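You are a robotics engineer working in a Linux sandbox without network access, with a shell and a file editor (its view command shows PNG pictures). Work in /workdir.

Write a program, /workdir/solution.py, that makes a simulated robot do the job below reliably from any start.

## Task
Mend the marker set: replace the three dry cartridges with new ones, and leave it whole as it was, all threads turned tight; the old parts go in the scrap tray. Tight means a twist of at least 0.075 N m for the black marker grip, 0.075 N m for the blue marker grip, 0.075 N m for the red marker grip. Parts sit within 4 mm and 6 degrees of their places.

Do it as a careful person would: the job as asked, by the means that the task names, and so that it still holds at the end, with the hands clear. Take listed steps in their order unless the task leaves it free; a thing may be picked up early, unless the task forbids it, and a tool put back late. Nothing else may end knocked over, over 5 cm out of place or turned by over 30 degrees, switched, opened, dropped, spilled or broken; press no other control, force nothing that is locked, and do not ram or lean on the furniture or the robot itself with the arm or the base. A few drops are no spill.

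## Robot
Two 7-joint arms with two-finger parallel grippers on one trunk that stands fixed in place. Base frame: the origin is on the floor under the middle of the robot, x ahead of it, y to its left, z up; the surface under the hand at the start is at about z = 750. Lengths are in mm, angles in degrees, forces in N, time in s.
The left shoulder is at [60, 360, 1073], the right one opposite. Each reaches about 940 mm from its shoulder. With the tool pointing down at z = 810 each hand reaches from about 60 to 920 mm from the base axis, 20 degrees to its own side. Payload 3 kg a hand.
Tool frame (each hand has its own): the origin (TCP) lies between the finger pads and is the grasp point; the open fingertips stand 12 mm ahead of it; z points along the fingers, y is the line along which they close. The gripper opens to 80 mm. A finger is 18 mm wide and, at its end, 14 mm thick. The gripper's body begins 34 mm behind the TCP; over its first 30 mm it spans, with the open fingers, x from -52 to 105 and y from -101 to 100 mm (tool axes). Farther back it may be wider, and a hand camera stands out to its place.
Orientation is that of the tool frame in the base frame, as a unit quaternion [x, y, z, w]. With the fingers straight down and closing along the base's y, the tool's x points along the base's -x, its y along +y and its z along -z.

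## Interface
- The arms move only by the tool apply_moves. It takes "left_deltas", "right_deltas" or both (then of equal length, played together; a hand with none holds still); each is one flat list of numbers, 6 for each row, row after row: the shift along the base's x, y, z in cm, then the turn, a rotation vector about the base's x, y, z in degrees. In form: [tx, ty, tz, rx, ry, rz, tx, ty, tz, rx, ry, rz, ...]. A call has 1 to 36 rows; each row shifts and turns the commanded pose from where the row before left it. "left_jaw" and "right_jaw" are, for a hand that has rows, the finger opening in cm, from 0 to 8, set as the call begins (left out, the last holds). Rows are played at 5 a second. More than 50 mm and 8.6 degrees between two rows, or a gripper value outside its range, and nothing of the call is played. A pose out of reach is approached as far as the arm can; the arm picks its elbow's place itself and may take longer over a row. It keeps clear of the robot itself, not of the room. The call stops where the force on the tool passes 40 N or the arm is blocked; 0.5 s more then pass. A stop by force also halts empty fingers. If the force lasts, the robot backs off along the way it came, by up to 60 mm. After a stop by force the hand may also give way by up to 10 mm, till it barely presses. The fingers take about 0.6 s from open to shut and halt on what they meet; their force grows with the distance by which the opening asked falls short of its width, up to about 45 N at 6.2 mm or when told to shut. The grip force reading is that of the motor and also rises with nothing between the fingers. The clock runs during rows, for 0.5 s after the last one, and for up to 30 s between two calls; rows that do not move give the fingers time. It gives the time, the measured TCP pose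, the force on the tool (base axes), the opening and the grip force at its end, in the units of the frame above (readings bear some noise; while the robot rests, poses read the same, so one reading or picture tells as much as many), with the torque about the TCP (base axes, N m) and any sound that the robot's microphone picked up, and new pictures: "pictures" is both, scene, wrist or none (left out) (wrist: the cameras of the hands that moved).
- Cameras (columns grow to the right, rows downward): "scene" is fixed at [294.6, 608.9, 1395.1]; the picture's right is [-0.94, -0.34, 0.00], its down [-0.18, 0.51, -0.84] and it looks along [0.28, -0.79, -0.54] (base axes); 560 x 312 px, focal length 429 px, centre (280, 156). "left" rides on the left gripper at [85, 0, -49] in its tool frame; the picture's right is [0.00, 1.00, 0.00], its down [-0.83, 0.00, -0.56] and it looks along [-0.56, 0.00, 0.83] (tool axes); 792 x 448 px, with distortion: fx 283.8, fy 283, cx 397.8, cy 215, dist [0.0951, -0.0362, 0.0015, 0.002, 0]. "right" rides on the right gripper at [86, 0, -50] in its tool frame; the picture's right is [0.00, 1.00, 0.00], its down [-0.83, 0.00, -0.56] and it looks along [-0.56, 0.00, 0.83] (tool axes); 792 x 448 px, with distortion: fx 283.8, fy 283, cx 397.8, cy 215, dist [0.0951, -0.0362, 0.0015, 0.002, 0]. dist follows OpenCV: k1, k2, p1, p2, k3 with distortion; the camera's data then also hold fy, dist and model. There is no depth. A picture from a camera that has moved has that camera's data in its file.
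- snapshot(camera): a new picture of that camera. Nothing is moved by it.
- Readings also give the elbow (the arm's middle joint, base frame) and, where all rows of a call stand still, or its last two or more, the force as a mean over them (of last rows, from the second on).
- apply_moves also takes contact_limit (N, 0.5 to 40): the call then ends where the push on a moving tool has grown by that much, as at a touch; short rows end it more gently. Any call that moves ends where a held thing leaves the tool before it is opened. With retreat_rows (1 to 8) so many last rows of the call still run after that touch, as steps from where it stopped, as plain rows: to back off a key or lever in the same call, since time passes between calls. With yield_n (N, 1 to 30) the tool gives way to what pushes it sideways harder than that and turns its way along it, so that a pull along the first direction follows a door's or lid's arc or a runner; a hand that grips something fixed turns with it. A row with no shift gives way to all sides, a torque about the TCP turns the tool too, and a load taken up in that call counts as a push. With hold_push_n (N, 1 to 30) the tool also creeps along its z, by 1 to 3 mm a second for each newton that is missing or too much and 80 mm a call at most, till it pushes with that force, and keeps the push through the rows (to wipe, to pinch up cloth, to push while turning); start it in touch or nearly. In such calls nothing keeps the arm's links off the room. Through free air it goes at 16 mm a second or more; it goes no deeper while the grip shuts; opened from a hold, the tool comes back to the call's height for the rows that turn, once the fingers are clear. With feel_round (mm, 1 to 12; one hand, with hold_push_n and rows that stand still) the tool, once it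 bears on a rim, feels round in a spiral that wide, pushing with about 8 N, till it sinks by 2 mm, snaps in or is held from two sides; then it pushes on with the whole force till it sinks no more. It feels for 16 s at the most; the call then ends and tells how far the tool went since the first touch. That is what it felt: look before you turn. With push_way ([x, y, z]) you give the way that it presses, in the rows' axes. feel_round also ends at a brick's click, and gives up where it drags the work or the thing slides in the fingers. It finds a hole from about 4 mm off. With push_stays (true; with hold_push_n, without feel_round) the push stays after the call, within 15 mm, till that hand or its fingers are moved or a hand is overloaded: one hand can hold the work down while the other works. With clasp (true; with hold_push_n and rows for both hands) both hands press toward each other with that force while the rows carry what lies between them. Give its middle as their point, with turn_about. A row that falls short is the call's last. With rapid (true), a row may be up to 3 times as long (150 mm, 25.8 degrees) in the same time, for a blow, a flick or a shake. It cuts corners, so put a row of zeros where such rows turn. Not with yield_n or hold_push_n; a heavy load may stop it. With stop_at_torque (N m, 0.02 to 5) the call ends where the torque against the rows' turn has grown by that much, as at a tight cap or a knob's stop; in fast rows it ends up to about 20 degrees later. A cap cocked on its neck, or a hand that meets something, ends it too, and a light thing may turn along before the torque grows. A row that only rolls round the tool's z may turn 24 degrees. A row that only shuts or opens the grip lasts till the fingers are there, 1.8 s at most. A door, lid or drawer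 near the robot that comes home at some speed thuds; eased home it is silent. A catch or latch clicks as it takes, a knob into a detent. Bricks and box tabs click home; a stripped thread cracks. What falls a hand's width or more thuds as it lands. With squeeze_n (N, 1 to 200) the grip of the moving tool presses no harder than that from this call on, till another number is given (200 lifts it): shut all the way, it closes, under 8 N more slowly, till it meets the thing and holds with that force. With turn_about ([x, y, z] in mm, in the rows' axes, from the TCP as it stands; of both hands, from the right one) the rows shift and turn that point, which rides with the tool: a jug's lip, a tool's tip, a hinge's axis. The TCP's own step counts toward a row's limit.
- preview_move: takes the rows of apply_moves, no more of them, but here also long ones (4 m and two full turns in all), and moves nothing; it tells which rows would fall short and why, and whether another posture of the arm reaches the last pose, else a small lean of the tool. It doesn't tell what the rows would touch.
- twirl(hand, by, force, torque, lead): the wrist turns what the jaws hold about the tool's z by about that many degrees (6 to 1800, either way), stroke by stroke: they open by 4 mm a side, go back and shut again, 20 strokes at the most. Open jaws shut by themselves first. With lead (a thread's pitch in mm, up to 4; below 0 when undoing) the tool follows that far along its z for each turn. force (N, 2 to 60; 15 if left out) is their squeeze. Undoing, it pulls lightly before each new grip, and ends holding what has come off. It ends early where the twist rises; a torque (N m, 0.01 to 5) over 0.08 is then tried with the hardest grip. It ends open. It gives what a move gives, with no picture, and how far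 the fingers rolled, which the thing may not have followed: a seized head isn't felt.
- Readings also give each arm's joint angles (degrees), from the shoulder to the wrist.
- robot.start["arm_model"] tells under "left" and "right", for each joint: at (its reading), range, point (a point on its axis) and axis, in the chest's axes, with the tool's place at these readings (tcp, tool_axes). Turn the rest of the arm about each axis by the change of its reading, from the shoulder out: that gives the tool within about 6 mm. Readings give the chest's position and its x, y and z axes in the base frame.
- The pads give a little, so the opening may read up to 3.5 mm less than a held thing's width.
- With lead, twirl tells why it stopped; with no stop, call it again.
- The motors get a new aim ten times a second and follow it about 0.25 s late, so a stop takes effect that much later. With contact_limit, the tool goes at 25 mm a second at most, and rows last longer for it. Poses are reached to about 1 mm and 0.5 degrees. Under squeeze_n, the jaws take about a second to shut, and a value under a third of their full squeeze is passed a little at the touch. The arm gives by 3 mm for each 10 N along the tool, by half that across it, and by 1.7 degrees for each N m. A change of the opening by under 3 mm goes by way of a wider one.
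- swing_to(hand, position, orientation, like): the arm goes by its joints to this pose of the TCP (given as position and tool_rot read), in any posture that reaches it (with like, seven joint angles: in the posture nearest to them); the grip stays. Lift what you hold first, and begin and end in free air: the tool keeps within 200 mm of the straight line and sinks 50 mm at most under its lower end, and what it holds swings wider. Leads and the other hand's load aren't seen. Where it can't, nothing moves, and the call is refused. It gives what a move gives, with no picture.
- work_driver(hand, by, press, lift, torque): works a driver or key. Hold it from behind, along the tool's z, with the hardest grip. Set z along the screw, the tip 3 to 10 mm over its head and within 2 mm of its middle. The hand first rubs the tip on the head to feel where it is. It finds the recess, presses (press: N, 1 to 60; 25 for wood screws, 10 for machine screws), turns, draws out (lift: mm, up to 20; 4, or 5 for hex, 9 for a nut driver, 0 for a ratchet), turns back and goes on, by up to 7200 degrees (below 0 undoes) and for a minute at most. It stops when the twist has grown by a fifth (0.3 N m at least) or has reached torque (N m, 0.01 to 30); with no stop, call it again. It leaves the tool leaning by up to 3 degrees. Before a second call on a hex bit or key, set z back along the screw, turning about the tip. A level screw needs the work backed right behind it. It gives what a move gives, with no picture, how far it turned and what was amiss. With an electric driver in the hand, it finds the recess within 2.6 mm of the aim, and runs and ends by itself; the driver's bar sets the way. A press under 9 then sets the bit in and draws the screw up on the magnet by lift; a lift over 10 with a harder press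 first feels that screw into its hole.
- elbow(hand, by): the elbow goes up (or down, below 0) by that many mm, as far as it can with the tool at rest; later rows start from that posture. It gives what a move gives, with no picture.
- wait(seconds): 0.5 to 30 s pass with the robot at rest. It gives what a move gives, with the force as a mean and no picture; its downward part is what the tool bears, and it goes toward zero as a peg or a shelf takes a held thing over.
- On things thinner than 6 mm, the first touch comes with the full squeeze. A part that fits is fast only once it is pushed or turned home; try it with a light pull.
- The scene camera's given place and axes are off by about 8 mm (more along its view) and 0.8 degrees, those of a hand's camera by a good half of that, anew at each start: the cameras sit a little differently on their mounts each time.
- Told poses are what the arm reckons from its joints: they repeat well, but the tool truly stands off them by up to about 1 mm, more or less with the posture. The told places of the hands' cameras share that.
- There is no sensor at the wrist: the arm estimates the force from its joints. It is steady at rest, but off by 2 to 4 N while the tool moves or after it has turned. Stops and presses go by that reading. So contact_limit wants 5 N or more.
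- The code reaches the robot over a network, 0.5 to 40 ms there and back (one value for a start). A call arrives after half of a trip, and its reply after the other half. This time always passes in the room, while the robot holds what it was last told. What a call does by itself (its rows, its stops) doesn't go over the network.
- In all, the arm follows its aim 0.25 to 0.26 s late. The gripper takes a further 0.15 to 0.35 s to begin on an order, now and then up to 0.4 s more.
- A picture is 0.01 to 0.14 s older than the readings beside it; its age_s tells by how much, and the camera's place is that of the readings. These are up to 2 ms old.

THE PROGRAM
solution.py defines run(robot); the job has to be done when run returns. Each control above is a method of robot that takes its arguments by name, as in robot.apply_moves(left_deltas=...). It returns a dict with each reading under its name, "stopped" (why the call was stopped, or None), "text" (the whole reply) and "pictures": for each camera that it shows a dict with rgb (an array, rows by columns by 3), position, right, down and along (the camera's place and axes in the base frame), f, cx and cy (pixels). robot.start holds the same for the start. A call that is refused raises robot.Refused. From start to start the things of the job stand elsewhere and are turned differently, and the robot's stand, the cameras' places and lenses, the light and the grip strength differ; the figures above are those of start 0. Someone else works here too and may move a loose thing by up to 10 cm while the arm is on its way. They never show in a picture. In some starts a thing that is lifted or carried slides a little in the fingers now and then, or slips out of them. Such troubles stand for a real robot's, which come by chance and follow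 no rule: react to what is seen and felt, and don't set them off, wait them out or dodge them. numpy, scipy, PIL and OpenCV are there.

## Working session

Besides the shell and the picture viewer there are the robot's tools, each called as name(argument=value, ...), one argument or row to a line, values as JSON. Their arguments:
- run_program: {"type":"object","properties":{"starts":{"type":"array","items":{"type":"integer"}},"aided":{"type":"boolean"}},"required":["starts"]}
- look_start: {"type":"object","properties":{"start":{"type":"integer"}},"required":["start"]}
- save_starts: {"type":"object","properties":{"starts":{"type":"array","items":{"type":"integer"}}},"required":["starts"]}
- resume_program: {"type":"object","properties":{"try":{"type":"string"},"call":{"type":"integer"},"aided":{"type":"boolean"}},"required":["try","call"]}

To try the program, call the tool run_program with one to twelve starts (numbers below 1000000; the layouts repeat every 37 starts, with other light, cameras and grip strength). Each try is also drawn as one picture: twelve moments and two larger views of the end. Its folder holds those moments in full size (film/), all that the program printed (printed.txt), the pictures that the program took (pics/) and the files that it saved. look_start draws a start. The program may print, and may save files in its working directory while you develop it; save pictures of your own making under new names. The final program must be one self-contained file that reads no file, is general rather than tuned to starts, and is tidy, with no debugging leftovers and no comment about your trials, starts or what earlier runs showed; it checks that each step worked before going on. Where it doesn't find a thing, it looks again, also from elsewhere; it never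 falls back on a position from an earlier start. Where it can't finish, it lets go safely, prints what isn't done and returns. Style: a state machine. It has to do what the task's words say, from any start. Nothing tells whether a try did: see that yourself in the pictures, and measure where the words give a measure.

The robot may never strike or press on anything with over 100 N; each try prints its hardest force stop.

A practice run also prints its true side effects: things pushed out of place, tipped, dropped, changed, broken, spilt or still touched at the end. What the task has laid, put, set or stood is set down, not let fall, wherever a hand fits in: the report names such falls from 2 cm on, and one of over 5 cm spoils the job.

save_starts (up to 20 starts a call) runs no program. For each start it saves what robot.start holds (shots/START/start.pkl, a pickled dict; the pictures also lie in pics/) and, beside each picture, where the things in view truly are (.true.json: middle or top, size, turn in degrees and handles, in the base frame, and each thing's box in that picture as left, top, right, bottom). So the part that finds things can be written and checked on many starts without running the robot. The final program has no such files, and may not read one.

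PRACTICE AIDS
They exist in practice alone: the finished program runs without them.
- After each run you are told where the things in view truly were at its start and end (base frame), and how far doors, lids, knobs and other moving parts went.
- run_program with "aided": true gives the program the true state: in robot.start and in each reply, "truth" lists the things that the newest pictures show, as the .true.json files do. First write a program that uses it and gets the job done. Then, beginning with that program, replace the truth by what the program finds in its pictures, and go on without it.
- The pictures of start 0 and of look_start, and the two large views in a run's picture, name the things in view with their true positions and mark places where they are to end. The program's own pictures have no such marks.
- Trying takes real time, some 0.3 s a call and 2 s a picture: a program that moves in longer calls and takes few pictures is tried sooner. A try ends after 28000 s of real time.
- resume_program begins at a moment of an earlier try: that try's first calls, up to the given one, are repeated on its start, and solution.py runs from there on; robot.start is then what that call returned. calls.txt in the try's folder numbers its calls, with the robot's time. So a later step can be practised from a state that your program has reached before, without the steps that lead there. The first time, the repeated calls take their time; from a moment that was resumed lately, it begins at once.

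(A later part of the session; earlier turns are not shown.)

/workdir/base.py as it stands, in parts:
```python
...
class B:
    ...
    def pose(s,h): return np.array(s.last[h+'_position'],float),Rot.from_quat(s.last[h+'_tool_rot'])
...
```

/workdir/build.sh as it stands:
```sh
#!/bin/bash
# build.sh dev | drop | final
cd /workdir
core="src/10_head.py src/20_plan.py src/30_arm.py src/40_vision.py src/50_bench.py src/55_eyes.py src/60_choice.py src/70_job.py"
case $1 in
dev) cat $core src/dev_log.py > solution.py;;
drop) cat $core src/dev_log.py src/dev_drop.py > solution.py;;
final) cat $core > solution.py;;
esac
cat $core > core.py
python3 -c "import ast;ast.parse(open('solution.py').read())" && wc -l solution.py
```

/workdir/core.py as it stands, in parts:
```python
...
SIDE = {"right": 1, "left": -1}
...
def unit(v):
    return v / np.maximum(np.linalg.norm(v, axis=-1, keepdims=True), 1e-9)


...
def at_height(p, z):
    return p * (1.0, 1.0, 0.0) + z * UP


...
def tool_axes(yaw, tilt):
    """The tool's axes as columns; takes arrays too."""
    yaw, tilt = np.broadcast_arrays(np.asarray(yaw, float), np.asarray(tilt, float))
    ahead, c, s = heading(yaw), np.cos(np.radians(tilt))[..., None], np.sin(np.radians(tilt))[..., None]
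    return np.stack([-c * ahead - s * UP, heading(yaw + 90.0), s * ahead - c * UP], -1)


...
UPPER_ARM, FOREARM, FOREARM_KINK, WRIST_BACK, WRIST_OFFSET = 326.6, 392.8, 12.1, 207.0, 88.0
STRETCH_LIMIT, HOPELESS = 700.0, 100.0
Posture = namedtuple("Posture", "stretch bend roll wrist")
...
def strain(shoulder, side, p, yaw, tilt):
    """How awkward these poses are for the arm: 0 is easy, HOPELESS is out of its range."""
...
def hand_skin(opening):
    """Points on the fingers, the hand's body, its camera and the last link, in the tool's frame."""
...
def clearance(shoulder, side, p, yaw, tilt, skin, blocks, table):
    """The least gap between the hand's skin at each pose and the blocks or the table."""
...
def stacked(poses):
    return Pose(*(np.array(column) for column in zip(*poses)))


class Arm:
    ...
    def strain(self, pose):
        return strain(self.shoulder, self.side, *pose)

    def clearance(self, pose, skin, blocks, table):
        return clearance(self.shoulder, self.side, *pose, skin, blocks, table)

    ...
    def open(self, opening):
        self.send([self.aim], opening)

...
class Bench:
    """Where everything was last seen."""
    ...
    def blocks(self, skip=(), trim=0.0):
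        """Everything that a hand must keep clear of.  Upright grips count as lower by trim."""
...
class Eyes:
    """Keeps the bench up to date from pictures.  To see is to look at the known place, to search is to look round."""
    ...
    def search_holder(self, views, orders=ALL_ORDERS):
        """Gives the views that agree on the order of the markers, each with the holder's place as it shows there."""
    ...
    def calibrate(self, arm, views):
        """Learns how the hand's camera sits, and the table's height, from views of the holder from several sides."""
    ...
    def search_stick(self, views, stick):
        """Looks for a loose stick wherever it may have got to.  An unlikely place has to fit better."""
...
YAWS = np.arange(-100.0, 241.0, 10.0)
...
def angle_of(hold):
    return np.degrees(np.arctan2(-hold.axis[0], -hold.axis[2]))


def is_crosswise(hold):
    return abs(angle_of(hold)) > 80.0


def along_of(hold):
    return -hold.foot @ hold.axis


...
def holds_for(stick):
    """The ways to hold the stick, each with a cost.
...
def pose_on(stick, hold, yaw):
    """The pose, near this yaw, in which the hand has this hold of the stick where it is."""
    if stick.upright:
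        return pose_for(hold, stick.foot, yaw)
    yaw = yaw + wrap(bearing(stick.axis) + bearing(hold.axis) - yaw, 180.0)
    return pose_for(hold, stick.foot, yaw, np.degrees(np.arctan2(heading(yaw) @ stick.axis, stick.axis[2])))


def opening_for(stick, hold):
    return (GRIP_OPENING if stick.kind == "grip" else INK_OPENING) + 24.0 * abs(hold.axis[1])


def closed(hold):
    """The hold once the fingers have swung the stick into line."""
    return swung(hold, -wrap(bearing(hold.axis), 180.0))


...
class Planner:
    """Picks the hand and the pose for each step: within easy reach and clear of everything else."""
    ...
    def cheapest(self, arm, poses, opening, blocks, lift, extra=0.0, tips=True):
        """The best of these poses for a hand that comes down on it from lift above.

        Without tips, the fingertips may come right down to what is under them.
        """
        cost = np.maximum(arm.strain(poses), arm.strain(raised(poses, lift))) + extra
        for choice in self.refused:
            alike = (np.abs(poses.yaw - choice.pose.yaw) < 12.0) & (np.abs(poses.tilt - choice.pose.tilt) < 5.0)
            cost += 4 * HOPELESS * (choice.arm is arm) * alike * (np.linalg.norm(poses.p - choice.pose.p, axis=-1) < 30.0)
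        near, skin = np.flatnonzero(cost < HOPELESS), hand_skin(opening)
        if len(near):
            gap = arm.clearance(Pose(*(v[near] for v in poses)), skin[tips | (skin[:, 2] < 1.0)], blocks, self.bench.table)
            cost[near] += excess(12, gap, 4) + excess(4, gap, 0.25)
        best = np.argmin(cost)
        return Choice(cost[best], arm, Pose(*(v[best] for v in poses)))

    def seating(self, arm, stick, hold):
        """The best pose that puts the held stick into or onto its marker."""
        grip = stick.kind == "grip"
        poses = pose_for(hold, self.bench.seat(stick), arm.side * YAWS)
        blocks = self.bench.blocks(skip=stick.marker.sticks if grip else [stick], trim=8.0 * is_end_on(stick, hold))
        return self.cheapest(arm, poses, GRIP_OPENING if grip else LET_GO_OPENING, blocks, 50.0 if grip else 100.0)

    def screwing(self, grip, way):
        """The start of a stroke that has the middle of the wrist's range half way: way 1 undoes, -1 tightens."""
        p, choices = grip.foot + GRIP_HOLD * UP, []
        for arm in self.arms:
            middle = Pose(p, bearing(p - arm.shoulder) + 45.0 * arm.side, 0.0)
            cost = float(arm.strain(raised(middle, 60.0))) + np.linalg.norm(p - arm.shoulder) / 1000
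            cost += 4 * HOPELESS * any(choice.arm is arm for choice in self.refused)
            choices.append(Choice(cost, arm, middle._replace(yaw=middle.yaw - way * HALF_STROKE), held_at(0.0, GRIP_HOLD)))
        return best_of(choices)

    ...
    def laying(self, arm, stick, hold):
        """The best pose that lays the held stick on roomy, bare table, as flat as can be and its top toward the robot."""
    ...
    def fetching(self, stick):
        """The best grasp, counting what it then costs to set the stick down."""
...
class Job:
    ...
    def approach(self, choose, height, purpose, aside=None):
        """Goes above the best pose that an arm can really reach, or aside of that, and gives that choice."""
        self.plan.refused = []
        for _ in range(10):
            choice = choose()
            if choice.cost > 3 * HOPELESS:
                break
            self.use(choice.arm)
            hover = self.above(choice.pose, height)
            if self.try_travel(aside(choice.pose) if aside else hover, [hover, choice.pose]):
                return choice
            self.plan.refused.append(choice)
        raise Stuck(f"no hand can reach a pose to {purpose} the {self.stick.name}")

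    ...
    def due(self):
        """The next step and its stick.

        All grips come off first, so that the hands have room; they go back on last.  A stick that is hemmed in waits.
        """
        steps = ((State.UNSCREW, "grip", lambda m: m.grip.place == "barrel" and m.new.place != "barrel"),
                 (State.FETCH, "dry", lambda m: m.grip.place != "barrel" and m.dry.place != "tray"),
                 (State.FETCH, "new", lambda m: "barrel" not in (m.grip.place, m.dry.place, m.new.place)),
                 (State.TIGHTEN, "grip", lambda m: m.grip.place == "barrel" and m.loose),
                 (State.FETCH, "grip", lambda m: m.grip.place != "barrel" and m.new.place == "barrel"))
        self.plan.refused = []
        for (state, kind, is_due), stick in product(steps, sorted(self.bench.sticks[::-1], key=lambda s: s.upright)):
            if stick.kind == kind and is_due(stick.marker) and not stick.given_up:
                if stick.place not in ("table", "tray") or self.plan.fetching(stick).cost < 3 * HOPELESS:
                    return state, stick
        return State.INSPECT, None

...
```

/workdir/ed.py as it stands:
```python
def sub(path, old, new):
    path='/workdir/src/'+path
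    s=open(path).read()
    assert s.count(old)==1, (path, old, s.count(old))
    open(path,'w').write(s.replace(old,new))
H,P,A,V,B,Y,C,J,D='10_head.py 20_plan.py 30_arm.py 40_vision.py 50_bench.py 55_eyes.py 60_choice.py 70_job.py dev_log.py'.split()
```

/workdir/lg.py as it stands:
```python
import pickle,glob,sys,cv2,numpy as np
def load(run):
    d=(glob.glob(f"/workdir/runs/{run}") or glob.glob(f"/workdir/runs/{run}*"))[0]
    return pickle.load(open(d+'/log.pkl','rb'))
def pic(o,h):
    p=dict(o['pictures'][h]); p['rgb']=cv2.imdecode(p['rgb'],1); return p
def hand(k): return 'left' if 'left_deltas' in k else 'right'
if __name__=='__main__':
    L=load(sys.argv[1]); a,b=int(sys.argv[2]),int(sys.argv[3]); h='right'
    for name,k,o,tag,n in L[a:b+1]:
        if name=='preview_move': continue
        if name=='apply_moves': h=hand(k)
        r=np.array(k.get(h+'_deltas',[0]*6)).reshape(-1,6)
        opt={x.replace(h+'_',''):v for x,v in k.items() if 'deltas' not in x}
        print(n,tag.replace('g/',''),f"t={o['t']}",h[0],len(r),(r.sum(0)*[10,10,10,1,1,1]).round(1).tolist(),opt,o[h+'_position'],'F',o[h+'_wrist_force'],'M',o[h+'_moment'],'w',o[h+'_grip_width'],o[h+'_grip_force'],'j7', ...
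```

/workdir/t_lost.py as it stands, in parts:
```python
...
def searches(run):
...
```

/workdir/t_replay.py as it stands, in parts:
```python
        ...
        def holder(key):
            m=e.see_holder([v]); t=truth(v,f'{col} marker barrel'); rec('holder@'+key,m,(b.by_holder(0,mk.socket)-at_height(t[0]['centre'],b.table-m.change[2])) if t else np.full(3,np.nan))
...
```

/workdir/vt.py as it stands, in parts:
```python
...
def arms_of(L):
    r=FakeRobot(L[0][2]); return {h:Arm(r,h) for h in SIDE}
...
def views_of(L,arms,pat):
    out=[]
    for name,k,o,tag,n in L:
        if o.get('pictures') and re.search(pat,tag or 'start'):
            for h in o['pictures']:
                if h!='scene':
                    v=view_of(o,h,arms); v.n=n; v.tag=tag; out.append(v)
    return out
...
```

```bash
cd /workdir && python3 lg.py 018_start46 418 436 | cut -c1-260; ls runs/018_start46/film | head -20; python3 lg.py 018_start44 134 160 | cut -c1-260
```

```text
419 blue.dry:fetch/take/approach/try_travel/move t=971.2 l 14 [-17.3, 70.2, -39.0, -0.1, -0.3, -82.4] {} [712.9, 123.1, 886.2] F [-3.5, -0.4, -1.7] M [-0.07, -0.28, 0.13] w 32.5 0.1 j7 -35.5 
420 blue.dry:fetch/take/find/look t=971.9 l 1 [-0.5, -0.3, -0.6, 0.2, -0.1, -0.0] {'pictures': 'wrist'} [711.8, 122.9, 884.6] F [-2.9, -0.5, -1.2] M [0.0, -0.31, 0.12] w 32.5 0.1 j7 -35.1 
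421 blue.dry:fetch/take/move t=973.2 l 3 [0.3, 0.1, -92.2, -0.0, 0.1, 0.1] {} [712.6, 122.7, 792.4] F [-1.5, -1.1, -2.0] M [0.04, -0.08, 0.14] w 32.5 0.1 j7 -35.2 
422 blue.dry:fetch/take/feel t=974.9 l 3 [0.0, 0.0, -28.0, 0.0, 0.0, 0.0] {'contact_limit': 5} [712.6, 122.8, 764.1] F [-1.3, 1.9, 0.3] M [-0.24, -0.24, 0.13] w 32.5 0.1 j7 -35.2 
423 blue.dry:fetch/take t=976.6 l 2 [0.0, 0.0, 0.0, 0.0, 0.0, 0.0] {'squeeze_n': 22.0, 'jaw': 0.0} [714.0, 125.2, 765.1] F [2.8, 3.9, -0.7] M [0.08, -0.22, 0.35] w 13.6 16.7 j7 -35.0 
424 blue.dry:fetch/move t=978.2 l 3 [0.0, 0.0, 45.0, 0.0, 0.0, 0.0] {} [712.8, 124.0, 809.3] F [2.0, 3.3, -3.2] M [0.14, -0.32, 0.25] w 11.0 16.8 j7 -35.0 
426 blue.dry:scrap/carry/approach/try_travel/move t=981.9 l 13 [39.6, -257.5, 87.7, -38.1, -25.3, -8.1] {} [752.7, -134.8, 897.7] F [-6.0, 0.3, -0.1] M [0.22, -0.51, 0.39] w 11.0 16.2 j7 -56.9 
427 blue.dry:scrap/look t=982.6 l 1 [-0.6, 0.2, -0.3, -0.1, -0.0, -0.1] {'pictures': 'wrist'} [751.8, -134.0, 897.4] F [-4.4, 0.4, 0.0] M [0.18, -0.41, 0.2] w 11.0 16.6 j7 -57.0 
429 blue.dry:scrap/travel/try_travel/move t=984.0 l 4 [-0.8, -0.5, -0.1, -0.1, -0.0, -0.0] {} [751.3, -134.6, 896.4] F [-3.5, 0.0, 1.3] M [0.29, -0.32, 0.14] w 11.0 16.4 j7 -57.0 
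430 blue.dry:scrap/put_down/move t=985.3 l 3 [-0.2, -0.1, -99.4, -0.1, -0.1, -0.0] {} [750.4, -135.0, 815.9] F [-1.6, 0.7, 0.4] M [0.08, -0.23, 0.08] w 11.0 16.9 j7 -59.5 STOP
431 blue.dry:scrap/put_down/feel t=986.4 l 11 [0.0, 0.0, -43.7, 0.0, 0.0, 0.0] {'contact_limit': 5} [750.4, -135.2, 815.5] F [-1.8, 0.8, 3.1] M [0.31, 0.08, 0.06] w 11.0 16.6 j7 -59.9 STOP
432 blue.dry:scrap/put_down/feel t=987.1 l 1 [0.0, 0.0, 0.5, 0.0, 0.0, 0.0] {} [750.4, -135.3, 815.5] F [-2.1, 1.2, 1.4] M [0.21, -0.07, 0.03] w 11.0 16.7 j7 -59.9 
433 blue.dry:scrap/put_down/feel t=988.3 l 22 [0.0, 0.0, -43.7, 0.0, 0.0, 0.0] {'contact_limit': 5} [750.3, -135.0, 815.4] F [-0.1, 0.1, 5.6] M [0.3, 0.15, -0.06] w 11.0 15.8 j7 -59.9 STOP
434 blue.dry:scrap/put_down/let_go t=989.5 l 1 [0.0, 0.0, 0.0, 0.0, 0.0, 0.0] {'jaw': 2.0} [750.3, -134.9, 815.9] F [1.1, 0.1, 3.7] M [0.26, 0.03, -0.09] w 20.0 0.0 j7 -60.3 
435 blue.dry:scrap/put_down/move t=990.4 l 2 [0.0, 0.0, 71.9, 0.0, 0.0, 0.0] {} [750.5, -135.2, 886.8] F [1.4, -0.1, 1.1] M [0.0, 0.14, -0.12] w 20.0 0.1 j7 -56.4 
436 blue.dry:scrap/put_down/find/look t=991.1 l 1 [0.0, 0.0, 0.0, 0.0, 0.0, 0.0] {'pictures': 'wrist'} [750.6, -135.4, 887.4] F [0.9, -0.6, 1.2] M [0.02, 0.11, 0.0] w 20.0 0.1 j7 -56.5 
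00_0s.png
01_35s.png
02_87s.png
03_111s.png
04_156s.png
05_251s.png
06_347s.png
07_500s.png
08_750s.png
09_878s.png
10_1028s.png
11_1159s.png
134 red.grip:unscrew/move t=263.9 r 2 [-0.1, 0.2, 20.3, -0.1, -0.0, 0.1] {} [629.2, -14.4, 903.5] F [2.0, 1.1, 4.5] M [-1.05, -0.16, 1.4] w 21.4 21.1 j7 -154.4 
136 red.grip:park/carry/approach/try_travel/move t=271.3 r 30 [-60.0, -46.0, -16.3, 0.0, 0.0, -206.4] {} [570.3, -58.6, 887.6] F [-0.5, 0.2, 2.5] M [-0.33, 0.19, 0.44] w 21.4 21.3 j7 35.4 
137 red.grip:park/look t=272.0 r 1 [-0.9, -0.7, -0.1, -0.1, 0.0, -0.3] {'pictures': 'wrist'} [569.6, -59.5, 887.5] F [-0.2, 1.5, 3.4] M [-0.34, 0.2, 0.48] w 21.4 21.3 j7 35.9 
138 red.grip:park/put_down/move t=274.0 r 2 [-0.1, 0.5, -75.5, -0.1, 1.1, 0.1] {} [569.2, -58.7, 811.2] F [-0.6, 0.5, 2.0] M [-0.39, -0.22, 0.35] w 21.4 21.7 j7 38.3 
139 red.grip:park/put_down/feel t=276.0 r 7 [0.0, 0.0, -25.0, 0.0, 0.0, 0.0] {'contact_limit': 5} [569.3, -58.9, 787.9] F [0.5, -0.3, 3.0] M [0.05, 0.23, -0.02] w 21.4 21.2 j7 38.8 
140 red.grip:recover/rise/move t=278.7 r 11 [0.0, 0.0, 155.4, 0.0, 0.0, 0.0] {} [569.5, -58.7, 941.6] F [0.0, 0.1, -1.2] M [0.06, 0.22, 0.1] w 21.4 21.2 j7 34.5 
142 red.grip:recover/look_from/try_travel/move t=281.0 r 8 [19.8, 173.4, 60.0, -0.1, -1.1, -15.0] {} [589.2, 115.1, 1001.4] F [-2.5, 0.1, -1.6] M [0.11, -0.04, -0.26] w 21.4 21.1 j7 61.8 
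143 red.grip:recover/look_from/look t=281.7 r 1 [-0.1, -0.6, 0.7, 0.0, 0.0, -0.0] {'pictures': 'wrist'} [588.6, 114.1, 1002.4] F [-1.3, -0.8, -1.1] M [0.28, 0.09, -0.2] w 21.4 21.7 j7 61.8 
145 red.grip:recover/look_from/try_travel/move t=283.6 r 6 [-0.4, -159.9, -0.0, 0.0, 0.0, -0.0] {} [588.5, -46.2, 1002.6] F [-1.1, -0.9, -2.0] M [0.2, 0.13, -0.05] w 21.4 21.4 j7 48.5 
146 red.grip:recover/look_from/look t=284.3 r 1 [-0.1, 0.3, -0.1, 0.0, 0.0, -0.0] {'pictures': 'wrist'} [588.8, -46.1, 1002.7] F [-1.1, -0.6, -2.6] M [0.11, 0.11, -0.03] w 21.4 21.3 j7 48.4 
148 red.grip:recover/look_from/try_travel/move t=287.8 r 14 [59.8, 20.0, -20.2, 0.0, 0.0, 85.0] {} [648.3, -26.6, 981.5] F [-0.4, 2.2, 2.2] M [-0.48, 0.04, 0.42] w 21.4 21.3 j7 -32.6 
149 red.grip:recover/look_from/look t=288.5 r 1 [0.1, 0.4, 0.6, 0.0, -0.1, 0.4] {'pictures': 'wrist'} [648.3, -26.5, 981.6] F [0.6, 0.5, 2.2] M [-0.27, 0.12, 0.47] w 21.4 21.2 j7 -33.0 
151 red.grip:park/carry/approach/try_travel/move t=292.8 r 12 [-79.1, -32.7, -94.4, -0.6, 0.8, -70.1] {} [568.9, -58.3, 888.5] F [-0.5, 0.0, 1.1] M [0.09, 0.23, 0.19] w 21.4 22.0 j7 35.0 
152 red.grip:park/look t=293.5 r 1 [0.3, -0.5, -0.8, 0.3, 0.1, -0.2] {'pictures': 'wrist'} [569.3, -59.4, 887.2] F [-0.2, 0.0, -0.5] M [-0.04, 0.25, 0.16] w 21.4 21.4 j7 34.7 
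153 red.grip:park/put_down/move t=295.5 r 2 [0.1, 0.3, -75.5, -0.2, 0.3, 0.2] {} [569.3, -58.1, 812.4] F [2.3, -0.4, 0.7] M [0.12, 0.53, -0.01] w 21.4 21.3 j7 37.2 
154 red.grip:park/put_down/feel t=297.7 r 7 [0.0, 0.0, -25.0, 0.0, 0.0, 0.0] {'contact_limit': 5} [570.6, -58.7, 787.7] F [-3.1, 0.2, 0.5] M [0.05, -0.55, 0.23] w 21.4 20.7 j7 37.7 STOP
155 red.grip:park/put_down/feel t=298.5 r 1 [0.0, 0.0, 3.0, 0.0, 0.0, 0.0] {} [569.7, -58.7, 790.6] F [-2.8, 1.9, -0.9] M [-0.22, -0.5, 0.16] w 21.4 21.5 j7 37.6 
156 red.grip:park/put_down/feel t=299.7 r 2 [0.0, 0.0, -3.9, 0.0, 0.0, 0.0] {'contact_limit': 5} [570.0, -58.7, 787.9] F [-1.0, -1.4, 1.1] M [0.13, 0.0, 0.07] w 21.4 21.2 j7 37.7 STOP
157 red.grip:park/put_down/let_go t=300.9 r 1 [0.0, 0.0, 0.0, 0.0, 0.0, 0.0] {'jaw': 3.3} [570.0, -58.7, 787.9] F [-0.8, -1.4, 0.7] M [0.14, 0.01, 0.07] w 32.5 0.0 j7 37.7 
158 red.grip:park/put_down/move t=302.0 r 3 [0.0, 0.0, 113.9, 0.0, 0.0, 0.0] {} [569.6, -58.2, 901.5] F [1.4, -1.3, -1.5] M [0.25, 0.03, -0.05] w 32.5 0.0 j7 34.8 
159 red.grip:park/put_down/find/look t=302.7 r 1 [0.0, 0.0, 0.0, 0.0, 0.0, 0.0] {'pictures': 'wrist'} [569.8, -58.1, 901.7] F [1.0, -0.6, -0.4] M [0.17, -0.02, 0.0] w 32.5 0.0 j7 34.8 
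```

View /workdir/runs/018_start46/film.png

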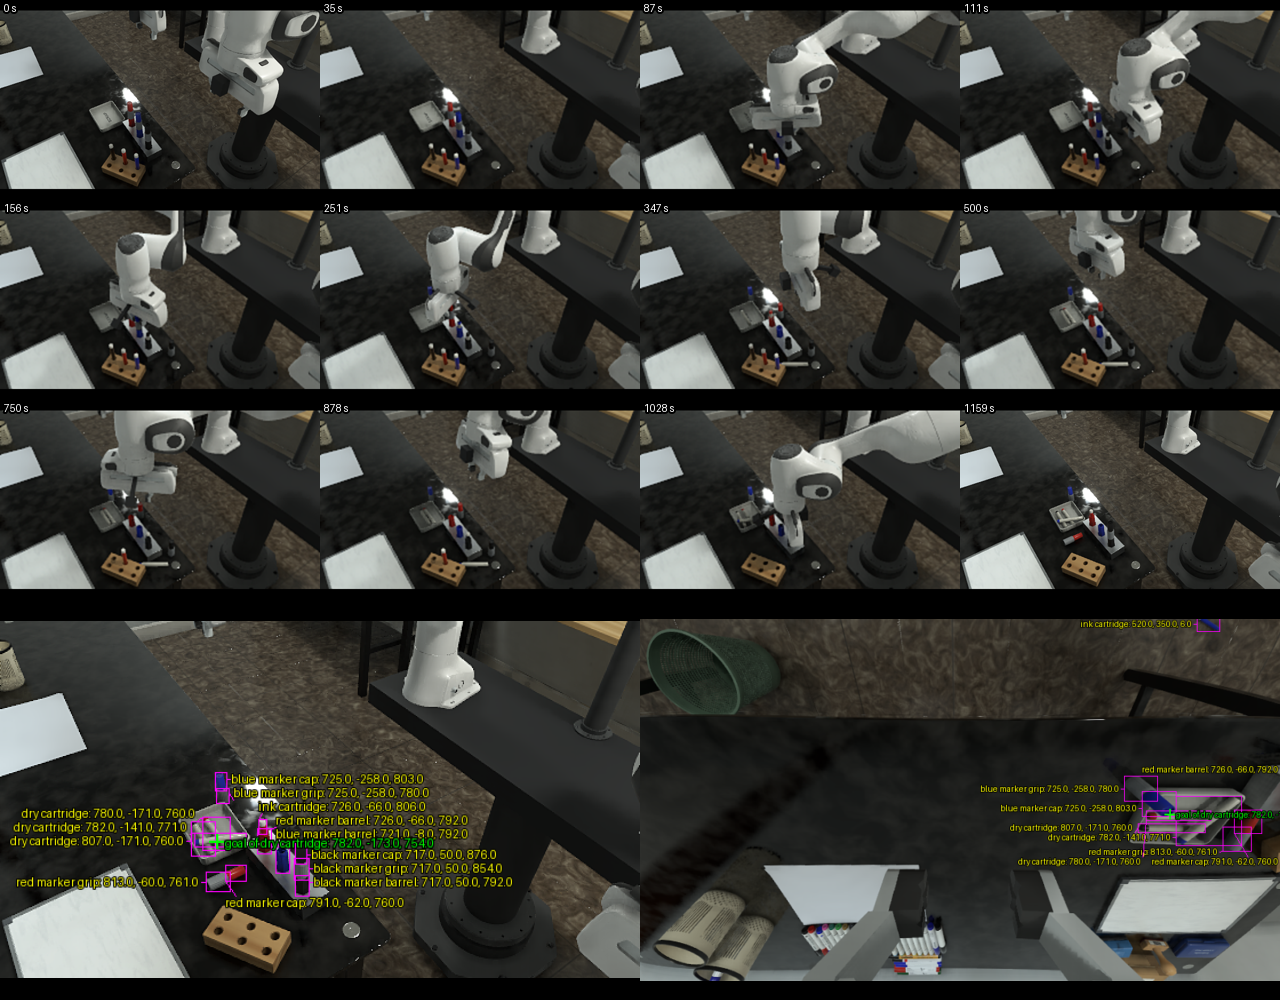

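```bash
cd /workdir && python3 - <<'E'
import pickle,glob
for d in sorted(glob.glob('runs/01[78]_*')):
    try:
        S=pickle.load(open(d+'/search.pkl','rb'))
        print(d, round(S[0][1]['table'],2), {k:v.round(1).tolist() for k,v in S[0][3].items()})
    except Exception as e: print(d,e)
E
cat t_survey.py t_lost.py
```

```text
runs/017_start37 748.22 {'right': [-1.1, -1.3, 3.3, -0.1, 0.4, -0.1], 'left': [5.6, 4.4, 5.1, 0.1, -0.3, 0.5]}
runs/017_start38 750.06 {'right': [4.9, 1.7, -5.0, -0.0, 0.1, -0.0], 'left': [-2.2, 4.1, -6.4, -0.1, -0.4, -0.1]}
runs/017_start39 749.15 {'right': [-3.2, -3.9, 8.4, 0.1, 0.4, 0.4], 'left': [1.3, -4.0, 1.4, -0.0, -0.1, 0.5]}
runs/017_start40 749.42 {'right': [0.1, -0.8, 9.0, -0.1, -0.4, 0.8], 'left': [-1.8, -0.5, 7.7, -0.2, -0.1, -0.2]}
runs/017_start41 749.5 {'right': [-0.7, -4.9, -0.1, 0.1, -0.7, -0.1], 'left': [-3.4, -1.4, 1.3, -0.2, 0.1, 0.3]}
runs/017_start42 748.84 {'right': [0.0, 4.0, 0.3, 0.5, -0.2, 0.1], 'left': [-2.3, 0.4, -7.5, -0.4, 0.2, 0.1]}
runs/018_start43 749.31 {'right': [-4.6, -1.5, -6.7, 0.2, 0.2, 0.3], 'left': [-0.1, -0.3, 15.5, -0.1, -0.1, 0.3]}
runs/018_start44 752.39 {'right': [0.1, 1.3, 7.9, 0.2, -0.1, 0.0], 'left': [-2.7, 1.1, -8.9, 0.6, 0.4, -0.5]}
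runs/018_start45 749.23 {'right': [0.4, -1.8, 5.1, 0.4, -0.6, 0.0], 'left': [-3.1, -6.3, 3.4, -0.0, -0.0, 0.4]}
runs/018_start46 750.39 {'right': [-3.2, 1.8, 5.6, -0.1, 0.2, -0.5], 'left': [0.2, -0.4, 4.5, -0.4, -0.0, -0.1]}
runs/018_start47 749.51 {'right': [-0.6, 2.2, -6.6, 0.0, 0.1, -0.2], 'left': [0.5, 6.1, -6.0, 0.5, 0.0, -0.4]}
runs/018_start48 749.57 {'right': [-3.5, -7.4, 5.0, 0.3, 0.1, 0.3], 'left': [-2.9, -1.4, -4.6, -0.3, 0.5, -0.6]}
from vt import *
runs=sys.argv[1:] or sorted(os.path.basename(d) for d in glob.glob('runs/014_*'))
def survey(L,verbose=True):
    arms=arms_of(L); F=views_of(L,arms,'^start$'); V=views_of(L,arms,'survey'); b=Bench(); e=Eyes(b); t0=time.time()
    assert e.search_holder(F); out=''
    for h in SIDE:
        if not e.calibrate(arms[h],[v for v in V if v.arm.name==h]): out+='CALFAIL'
    for v in F+V: v.remount()
    t1=time.time(); miss=e.search_all(F+V); t2=time.time(); e.map_table(F+V)
    if F[0].truth:
        out+=f"{(b.holder.p-at_height(first_truth(L,'blue marker barrel')['centre'],750.)).round(1)} tray {(b.tray.p-first_truth(L,'scrap tray')['centre'])[:2].round(1)} block {(b.ink_block.p-first_truth(L,'cartridge holder')['centre'])[:2].round(1)}"
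        ink=sorted(truth(F[0],'ink cartridge'),key=lambda t:t['centre'][1])
        for c,t in zip((2,0,1),ink): out+=f" {(b.markers[c].new.foot-t['centre'])[:2].round(1)}"
    out+=f" {miss} bare {b.bare_round(np.array([b.by_holder(-62,y) for y in (-120,-80,0,80,110)])).round()}"
    if verbose: print(out,f'{t1-t0:.0f}+{t2-t1:.0f}+{time.time()-t2:.0f}s')
    return arms,b,e
if __name__=='__main__':
    for run in runs:
        print(run[4:],end=' '); arms,b,e=survey(load(run))
        pickle.dump(dict(err={h:arms[h].camera_error for h in SIDE},table=b.table,holder=tuple(b.holder),tray=tuple(b.tray),block=tuple(b.ink_block),new=[m.new.foot for m in b.markers],map=tuple(b.table_map)),open(f'cal/{run}.pkl','wb'))
"""replays the searches for lost sticks: python3 t_lost.py RUN..."""
from vt import *
def bench_of(d):
    b=Bench(); b.table=d['table']
    for k,T in (('holder',Spot),('tray',Spot),('ink_block',Spot),('table_map',TableMap)): setattr(b,k,T(*d[k]) if d[k] else None)
    for m,(s,l) in zip(b.markers,d['markers']): m.socket,m.loose=s,l
    for s,(p,f,a) in zip(b.sticks,d['sticks']): s.place,s.foot,s.axis=p,f,a
    return b
def searches(run):
    L=load(run); arms=arms_of(L); S=pickle.load(open(glob.glob(f'runs/{run}')[0]+'/search.pkl','rb')); seen=set()
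    for n,d,vs,cam in S[1:]:
        b=bench_of(d); lost=[s for s in b.sticks if s.place=='lost']
        if not lost: continue
        for h in SIDE: arms[h].camera_error=cam[h]
        views=[]
        for i,h in vs:
            v=view_of(L[i][2],h,arms); v.n=i; views.append(v)
        yield n,L,arms,b,views,lost
def true_of(views,s):
    name=f'{s.marker.colour} marker grip' if s.kind=='grip' else {'dry':'dry cartridge','new':'ink cartridge'}[s.kind]
    return sorted({(tuple(int(x) for x in t['centre']),t.get('tilt')) for v in views for t in v.truth if t['name']==name})
if __name__=='__main__':
  for run in sys.argv[1:]:
    done=set()
    for n,L,arms,b,views,lost in searches(run):
        for s in lost:
            if (s.name,L[n][3].split(':')[0]) in done and len(views)==3: continue
            done.add((s.name,L[n][3].split(':')[0]))
            e=Eyes(b); e.see_holder(views); rec=[]; bg=e.best_guess
            def spy(views,stick,guesses):
                m=bg(views,stick,guesses)
                sc=min(guesses,key=lambda g:np.linalg.norm(g[1].p-m.place.p))[0] if m.place else 0
                rec.append((m,sc)); return m
            e.best_guess=spy; t0=time.time()
            ok=s.kind=='new' and e.note(s,e.search_in_block(views,s),'block') or e.search_stick(views,s)
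            print(run[-7:],n,len(views),s.name,s.place,np.round(s.middle),np.round(s.axis,1),' '.join(f'{m.support:.2f}/{sc:.2f}' for m,sc in rec),f'{time.time()-t0:.0f}s')
            T=[t for t in true_of(views,s) if all(np.linalg.norm(o.middle[:2]-t[0][:2])>9 for o in b.sticks if o is not s and o.kind==s.kind and o.place not in('lost','hand'))]
            print('      true',T)
            if ok and '-p' not in os.environ.get('OPT',''):
                t0=time.time(); c=Planner(b,list(arms.values())).fetching(s)
                if c.arm and s.place in('table','tray'): print(f'      plan {c.cost:.0f} {c.arm.name} yaw {c.pose.yaw:.0f} tilt {c.pose.tilt:.0f} angle {angle_of(c.hold):.0f} along {along_of(c.hold):.0f} skew {c.hold.axis[1]:.1f} {time.time()-t0:.0f}s')
                elif not c.arm: print('      no plan')
```

```bash
cd /workdir && cat > t_table.py <<'E'
from vt import *
for run in sys.argv[1:]:
    L=load(run); arms=arms_of(L); F=views_of(L,arms,'^start$'); V=views_of(L,arms,'survey'); b=Bench(); e=Eyes(b)
    e.search_holder(F); z=[]
    for h in SIDE:
        b.table=750.; b.holder=b.holder._replace(p=at_height(b.holder.p,750.))
        e.calibrate(arms[h],[v for v in V if v.arm.name==h]); z.append(b.table-750)
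    print(run,np.round(z,1),round(np.mean(z),1),flush=True)
E
export OMP_NUM_THREADS=1; (python3 t_table.py $(cd runs; ls -d 017_* 016_start1*) > /tmp/a.txt &  python3 t_table.py $(cd runs; ls -d 018_* 016_start2*) > /tmp/b.txt; wait); cat /tmp/a.txt /tmp/b.txt
```

```text
016_start14 [-0.5 -0.9] -0.7
016_start15 [-1.7 -0.3] -1.0
016_start16 [-1.8 -1.4] -1.6
016_start17 [-0.9 -0.6] -0.7
016_start18 [-1.1 -0.5] -0.8
016_start19 [-2.4 -0.6] -1.5
017_start37 [-1.9 -1.8] -1.8
017_start38 [-2.8  0.1] -1.4
017_start39 [-1.7 -0.8] -1.2
017_start40 [-0.8 -0.6] -0.7
017_start41 [-1.6 -0.5] -1.0
017_start42 [-1.8 -1.1] -1.5
016_start20 [-1.4 -0.8] -1.1
016_start21 [-2.2  0.5] -0.8
016_start22 [-2.3  0.1] -1.1
016_start23 [-0.6 -1.1] -0.9
016_start24 [-1.3 -1.1] -1.2
016_start25 [-1.5 -1.4] -1.4
018_start43 [-1.7 -0.7] -1.2
018_start44 [-0.8  2.4] 0.8
018_start45 [-1.7 -0.8] -1.2
018_start46 [-0.8  0.4] -0.2
018_start47 [-1.5 -0.5] -1.0
018_start48 [-2.2 -0.4] -1.3
```

```bash
cd /workdir && cat runs/018_start48/printed.txt | cut -c1-420; echo; cat runs/018_start43/printed.txt | cut -c1-420
```

```text
SURV.#0 UNSC.blag#30 PARK.blag#55 UNSC.blug#65 PARK.blug#88 TOSS park: the blue grip has slipped out of the fingers
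RECO.blug#95 [found blue grip table mid [ 674. -199.  760.] axis [-0.69, 0.73, -0.01]] UNSC.redg#107 PARK.redg#134 FETC.blad#144 SCRA.blad#153 FETC.blud#163 SCRA.blud#171 TOSS scrap: the dry blue cartridge has slipped out of the fingers
RECO.blud#179 [found dry blue cartridge table mid [ 747. -143.  755.] axis [-0.22, 0.98, 0.0]] FETC.blud#190 SCRA.blud#198 FETC.redd#208 SCRA.redd#216 FETC.blan#226 INSE.blan#236 FETC.blun#245 INSE.blun#253 FETC.redn#262 INSE.redn#270 TOSS insert: the new red cartridge has slipped out of the fingers
RECO.redn#277 [found new red cartridge table mid [ 722. -135.  755.] axis [-0.97, -0.23, -0.0]] FETC.redn#288 LAY.redn#299 FETC.redn#308 LAY.redn#315 FETC.redn#324 LAY.redn#331 FETC.redn#340 LAY.redn#347 FETC.redn#358 LAY.redn#365 GIVE.redn#374 FETC.blug#376 fetch: the blue grip is not where it should be
RECO.blug#379 FETC.blug#389 fetch: the blue grip cannot be gripped
RECO.blug#413 FETC.blug#423   #431 t=779.0 blue.grip:fetch/move DROP lift 38  p=[669.7, -210.5, 807.1] w=0.0
fetch: the blue grip has slipped out of the fingers
RECO.blug#431 [found blue grip table mid [ 657. -204.  760.] axis [-0.96, 0.26, -0.0]] FETC.blug#443 FIT.blug#452 [held blue grip #455 [0. 0. 0.] turn 0.0] TIGH.blug#471 FETC.blag#500 FIT.blag#507 TIGH.blag#516 INSP.#544 [found new red cartridge lost mid [ 730. -195.  754.] axis [-0.97, -0.25, 0.01]] red marker: it has no new cartridge, its grip is not on tight
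blue marker: mended
black marker: mended
calls 555 robot time 1023.4 real 1717 cpu 234

SURV.#0 UNSC.blag#30 PARK.blag#57 TOSS park: the black grip has slipped out of the fingers
RECO.blag#64 [found black grip table mid [ 811. -359.  760.] axis [-0.38, 0.92, 0.0]] UNSC.blug#75 PARK.blug#98 UNSC.redg#108 PARK.redg#131 FETC.blad#141 SCRA.blad#149 FETC.blud#159 SCRA.blud#167 FETC.redd#177 SCRA.redd#185 PPPPPTOSS scrap: the dry red cartridge has slipped out of the fingers
RECO.redd#197 [found dry red cartridge table mid [ 723. -353.  755.] axis [0.9, -0.43, -0.01]] FETC.redd#208 SCRA.redd#216 FETC.blan#226 INSE.blan#234 FETC.blun#243 INSE.blun#253 FETC.redn#262   #272 t=520.9 red.new:fetch/move DROP lift 24  p=[817.4, 0.1, 910.1] w=0.0
fetch: the new red cartridge has slipped out of the fingers
RECO.redn#272 [found new red cartridge block mid [817.  -0. 801.] axis [0.0, 0.0, 1.0]] FETC.redn#283 INSE.redn#291 FETC.blag#300 fetch: the black grip is not where it should be
RECO.blag#304 FETC.blag#316 FIT.blag#329   #333 t=608.1 black.grip:fit/carry/approach/try_travel/move stopped in row 3 (right hand): the held thing left the tool; the commanded pose is now the  p=[738.8, -383.3, 784.6] w=2.1
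TOSS fit: the black grip has slipped out of the fingers
RECO.blag#336 [found black grip table mid [ 763. -401.  760.] axis [0.21, 0.98, 0.01]] FETC.blag#347 fetch: the black grip has slid in the fingers
RECO.blag#354   #355 t=668.3 black.grip:recover/rise/move stopped in row 3 (right hand): the held thing left the tool; the commanded pose is now the  p=[760.4, -410.5, 835.9] w=0.0
recover: the black grip has slipped out of the fingers
RECO.blag#355 [found black grip lost mid [ 762. -401.  761.] axis [0.2, 0.98, -0.01]] [found black grip table mid [ 767. -388.  760.] axis [0.13, 0.99, 0.01]] FETC.blag#379 FIT.blag#386 [held black grip #391 [-0.7  0.4 10.7] turn 1.4] fit: the holder is not where it was
RECO.blag#391 FIT.blag#403 fit: no hand can reach a pose to put on the black grip
GIVE.blag#403 LAY.blag#403 FETC.blug#411 FIT.blug#418 TIGH.blug#427 FETC.redg#455 FIT.redg#462 TIGH.redg#471 INSP.#499 red marker: mended
blue marker: mended
black marker: its grip is not on tight
calls 510 robot time 987.5 real 1729 cpu 260
```

```bash
cd /workdir && python3 - <<'E'
from ed import *
# one limit for all poses; every pose under it is checked for clearance
sub(P,"STRETCH_LIMIT, HOPELESS = 700.0, 100.0","STRETCH_LIMIT, HOPELESS = 700.0, 250.0")
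sub(C,"cost += 4 * HOPELESS * (choice.arm is arm) * alike","cost += HOPELESS * (choice.arm is arm) * alike")
sub(C,"cost += 4 * HOPELESS * any(choice.arm is arm","cost += HOPELESS * any(choice.arm is arm")
sub(J,"if choice.cost > 3 * HOPELESS:","if choice.cost >= HOPELESS:")
sub(J,"self.plan.fetching(stick).cost < 3 * HOPELESS","self.plan.fetching(stick).cost < HOPELESS")
E
grep -n HOPELESS src/*.py; ./build.sh dev; cat > t_relay.py <<'E'
from t_lost import *
run=sys.argv[1]
for n,L,arms,b,views,lost in searches(run):
    if n<int(sys.argv[2]): continue
    e=Eyes(b); s=lost[0]; e.search_stick(views,s); print(s.name,s.middle,s.axis,'holder',b.holder,'tray',b.tray,'block',b.ink_block)
    P=Planner(b,list(arms.values()))
    for it in range(2):
        for arm in P.arms:
            for hold,extra in holds_for(s):
                if hold.axis[1]!=0 or along_of(hold)<20 and s.kind=='grip' or along_of(hold)<80 and s.kind!='grip': continue
                poses=pose_on(s,hold,arm.side*YAWS[::8]); c=P.cheapest(arm,poses,opening_for(s,hold),b.blocks(skip=[s]),100.,extra,False)
                one=stacked([c.pose]); sk=hand_skin(27)
                print(' ',arm.name,round(angle_of(hold)),f'cost {c.cost:.0f} strain {arm.strain(one)[0]:.0f} gap {arm.clearance(one,sk[sk[:,2]<1],b.blocks(skip=[s]),b.table)[0]:.0f} yaw {c.pose.yaw:.0f} tilt {c.pose.tilt:.0f} seat {P.seating(arm,s,hold).cost:.0f}')
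        c=P.fetching(s); print('plan',c.arm.name,round(c.cost),angle_of(c.hold))
        if not is_crosswise(c.hold): break
        l=P.laying(c.arm,s,closed(c.hold)); ax=tool_axes(*l.pose[1:]); h=closed(c.hold)
        s.foot=at_height(l.pose.p+ax@h.foot,b.table+s.radius); s.axis=unit(at_height(ax@h.axis,0)); print('laid',round(l.cost),s.middle,s.axis)
    break
E
OMP_NUM_THREADS=1 python3 t_relay.py 018_start48 280
```

```text
src/20_plan.py:6:STRETCH_LIMIT, HOPELESS = 700.0, 250.0
src/20_plan.py:37:    """How awkward these poses are for the arm: 0 is easy, HOPELESS is out of its range."""
src/60_choice.py:114:            cost += HOPELESS * (choice.arm is arm) * alike * (np.linalg.norm(poses.p - choice.pose.p, axis=-1) < 30.0)
src/60_choice.py:115:        near, skin = np.flatnonzero(cost < HOPELESS), hand_skin(opening)
src/60_choice.py:135:            cost += HOPELESS * any(choice.arm is arm for choice in self.refused)
src/60_choice.py:204:            if grasp.cost < min(best.cost, HOPELESS):
src/70_job.py:106:            if choice.cost >= HOPELESS:
src/70_job.py:227:                if stick.place not in ("table", "tray") or self.plan.fetching(stick).cost < HOPELESS:
1823 solution.py
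new red cartridge [ 721.66 -135.43  755.42] [-0.97 -0.23 -0.  ] holder Spot(p=array([728.09,  45.54, 749.57]), yaw=np.float64(0.0297975993657402)) tray Spot(p=array([ 835.27, -115.61,  749.57]), yaw=np.float64(-89.59878575381319)) block Spot(p=array([809.24, 127.97, 749.57]), yaw=np.float64(0.8373732742631059))
  right -68 cost 1972 strain 113 gap -7 yaw 13 tilt 22 seat 96
  right 46 cost 665 strain 21 gap -1 yaw 193 tilt -44 seat 22
  right 52 cost 515 strain 227 gap -5 yaw 193 tilt -38 seat 17
  right 60 cost 730 strain 726 gap -10 yaw 193 tilt -30 seat 55
  right -90 cost 2886 strain 0 gap -9 yaw 13 tilt 0 seat 15
  right 90 cost 2889 strain 4 gap -9 yaw 193 tilt -0 seat 992
  left -68 cost 1863 strain 4 gap -7 yaw 13 tilt 22 seat 96
  left 46 cost 460 strain 3 gap -1 yaw -167 tilt -44 seat 36
  left 52 cost 1421 strain 2 gap -5 yaw -167 tilt -38 seat 310
  left 60 cost 3054 strain 2 gap -10 yaw -167 tilt -30 seat 256
  left -90 cost 874 strain 854 gap -9 yaw 13 tilt 0 seat 56
  left 90 cost 874 strain 854 gap -9 yaw -167 tilt -0 seat 814
plan right 43 -90.0
laid 16 [ 728.21 -194.46  755.57] [-0.97 -0.24  0.  ]
  right -68 cost 8094 strain 8086 gap -8 yaw 14 tilt 22 seat 96
  right 46 cost 29126 strain 29126 gap -9 yaw 194 tilt -44 seat 22
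  right 52 cost 29611 strain 1385 gap -8 yaw 194 tilt -38 seat 17
  right 60 cost 29822 strain 29818 gap -8 yaw 194 tilt -30 seat 55
  right -90 cost 2818 strain 0 gap -9 yaw 14 tilt 0 seat 15
  right 90 cost 2823 strain 5 gap -9 yaw 194 tilt 0 seat 992
  left -68 cost 1596 strain 1588 gap -8 yaw 14 tilt 22 seat 96
  left 46 cost 399 strain 399 gap -9 yaw -166 tilt -44 seat 36
  left 52 cost 516 strain 515 gap -8 yaw -166 tilt -38 seat 310
  left 60 cost 868 strain 864 gap -8 yaw -166 tilt -30 seat 256
  left -90 cost 6943 strain 6923 gap -9 yaw 14 tilt 0 seat 56
  left 90 cost 6943 strain 6923 gap -9 yaw -166 tilt 0 seat 814
plan right 40 -90.0
laid 16 [ 728.21 -194.46  755.57] [-0.97 -0.24  0.  ]
```

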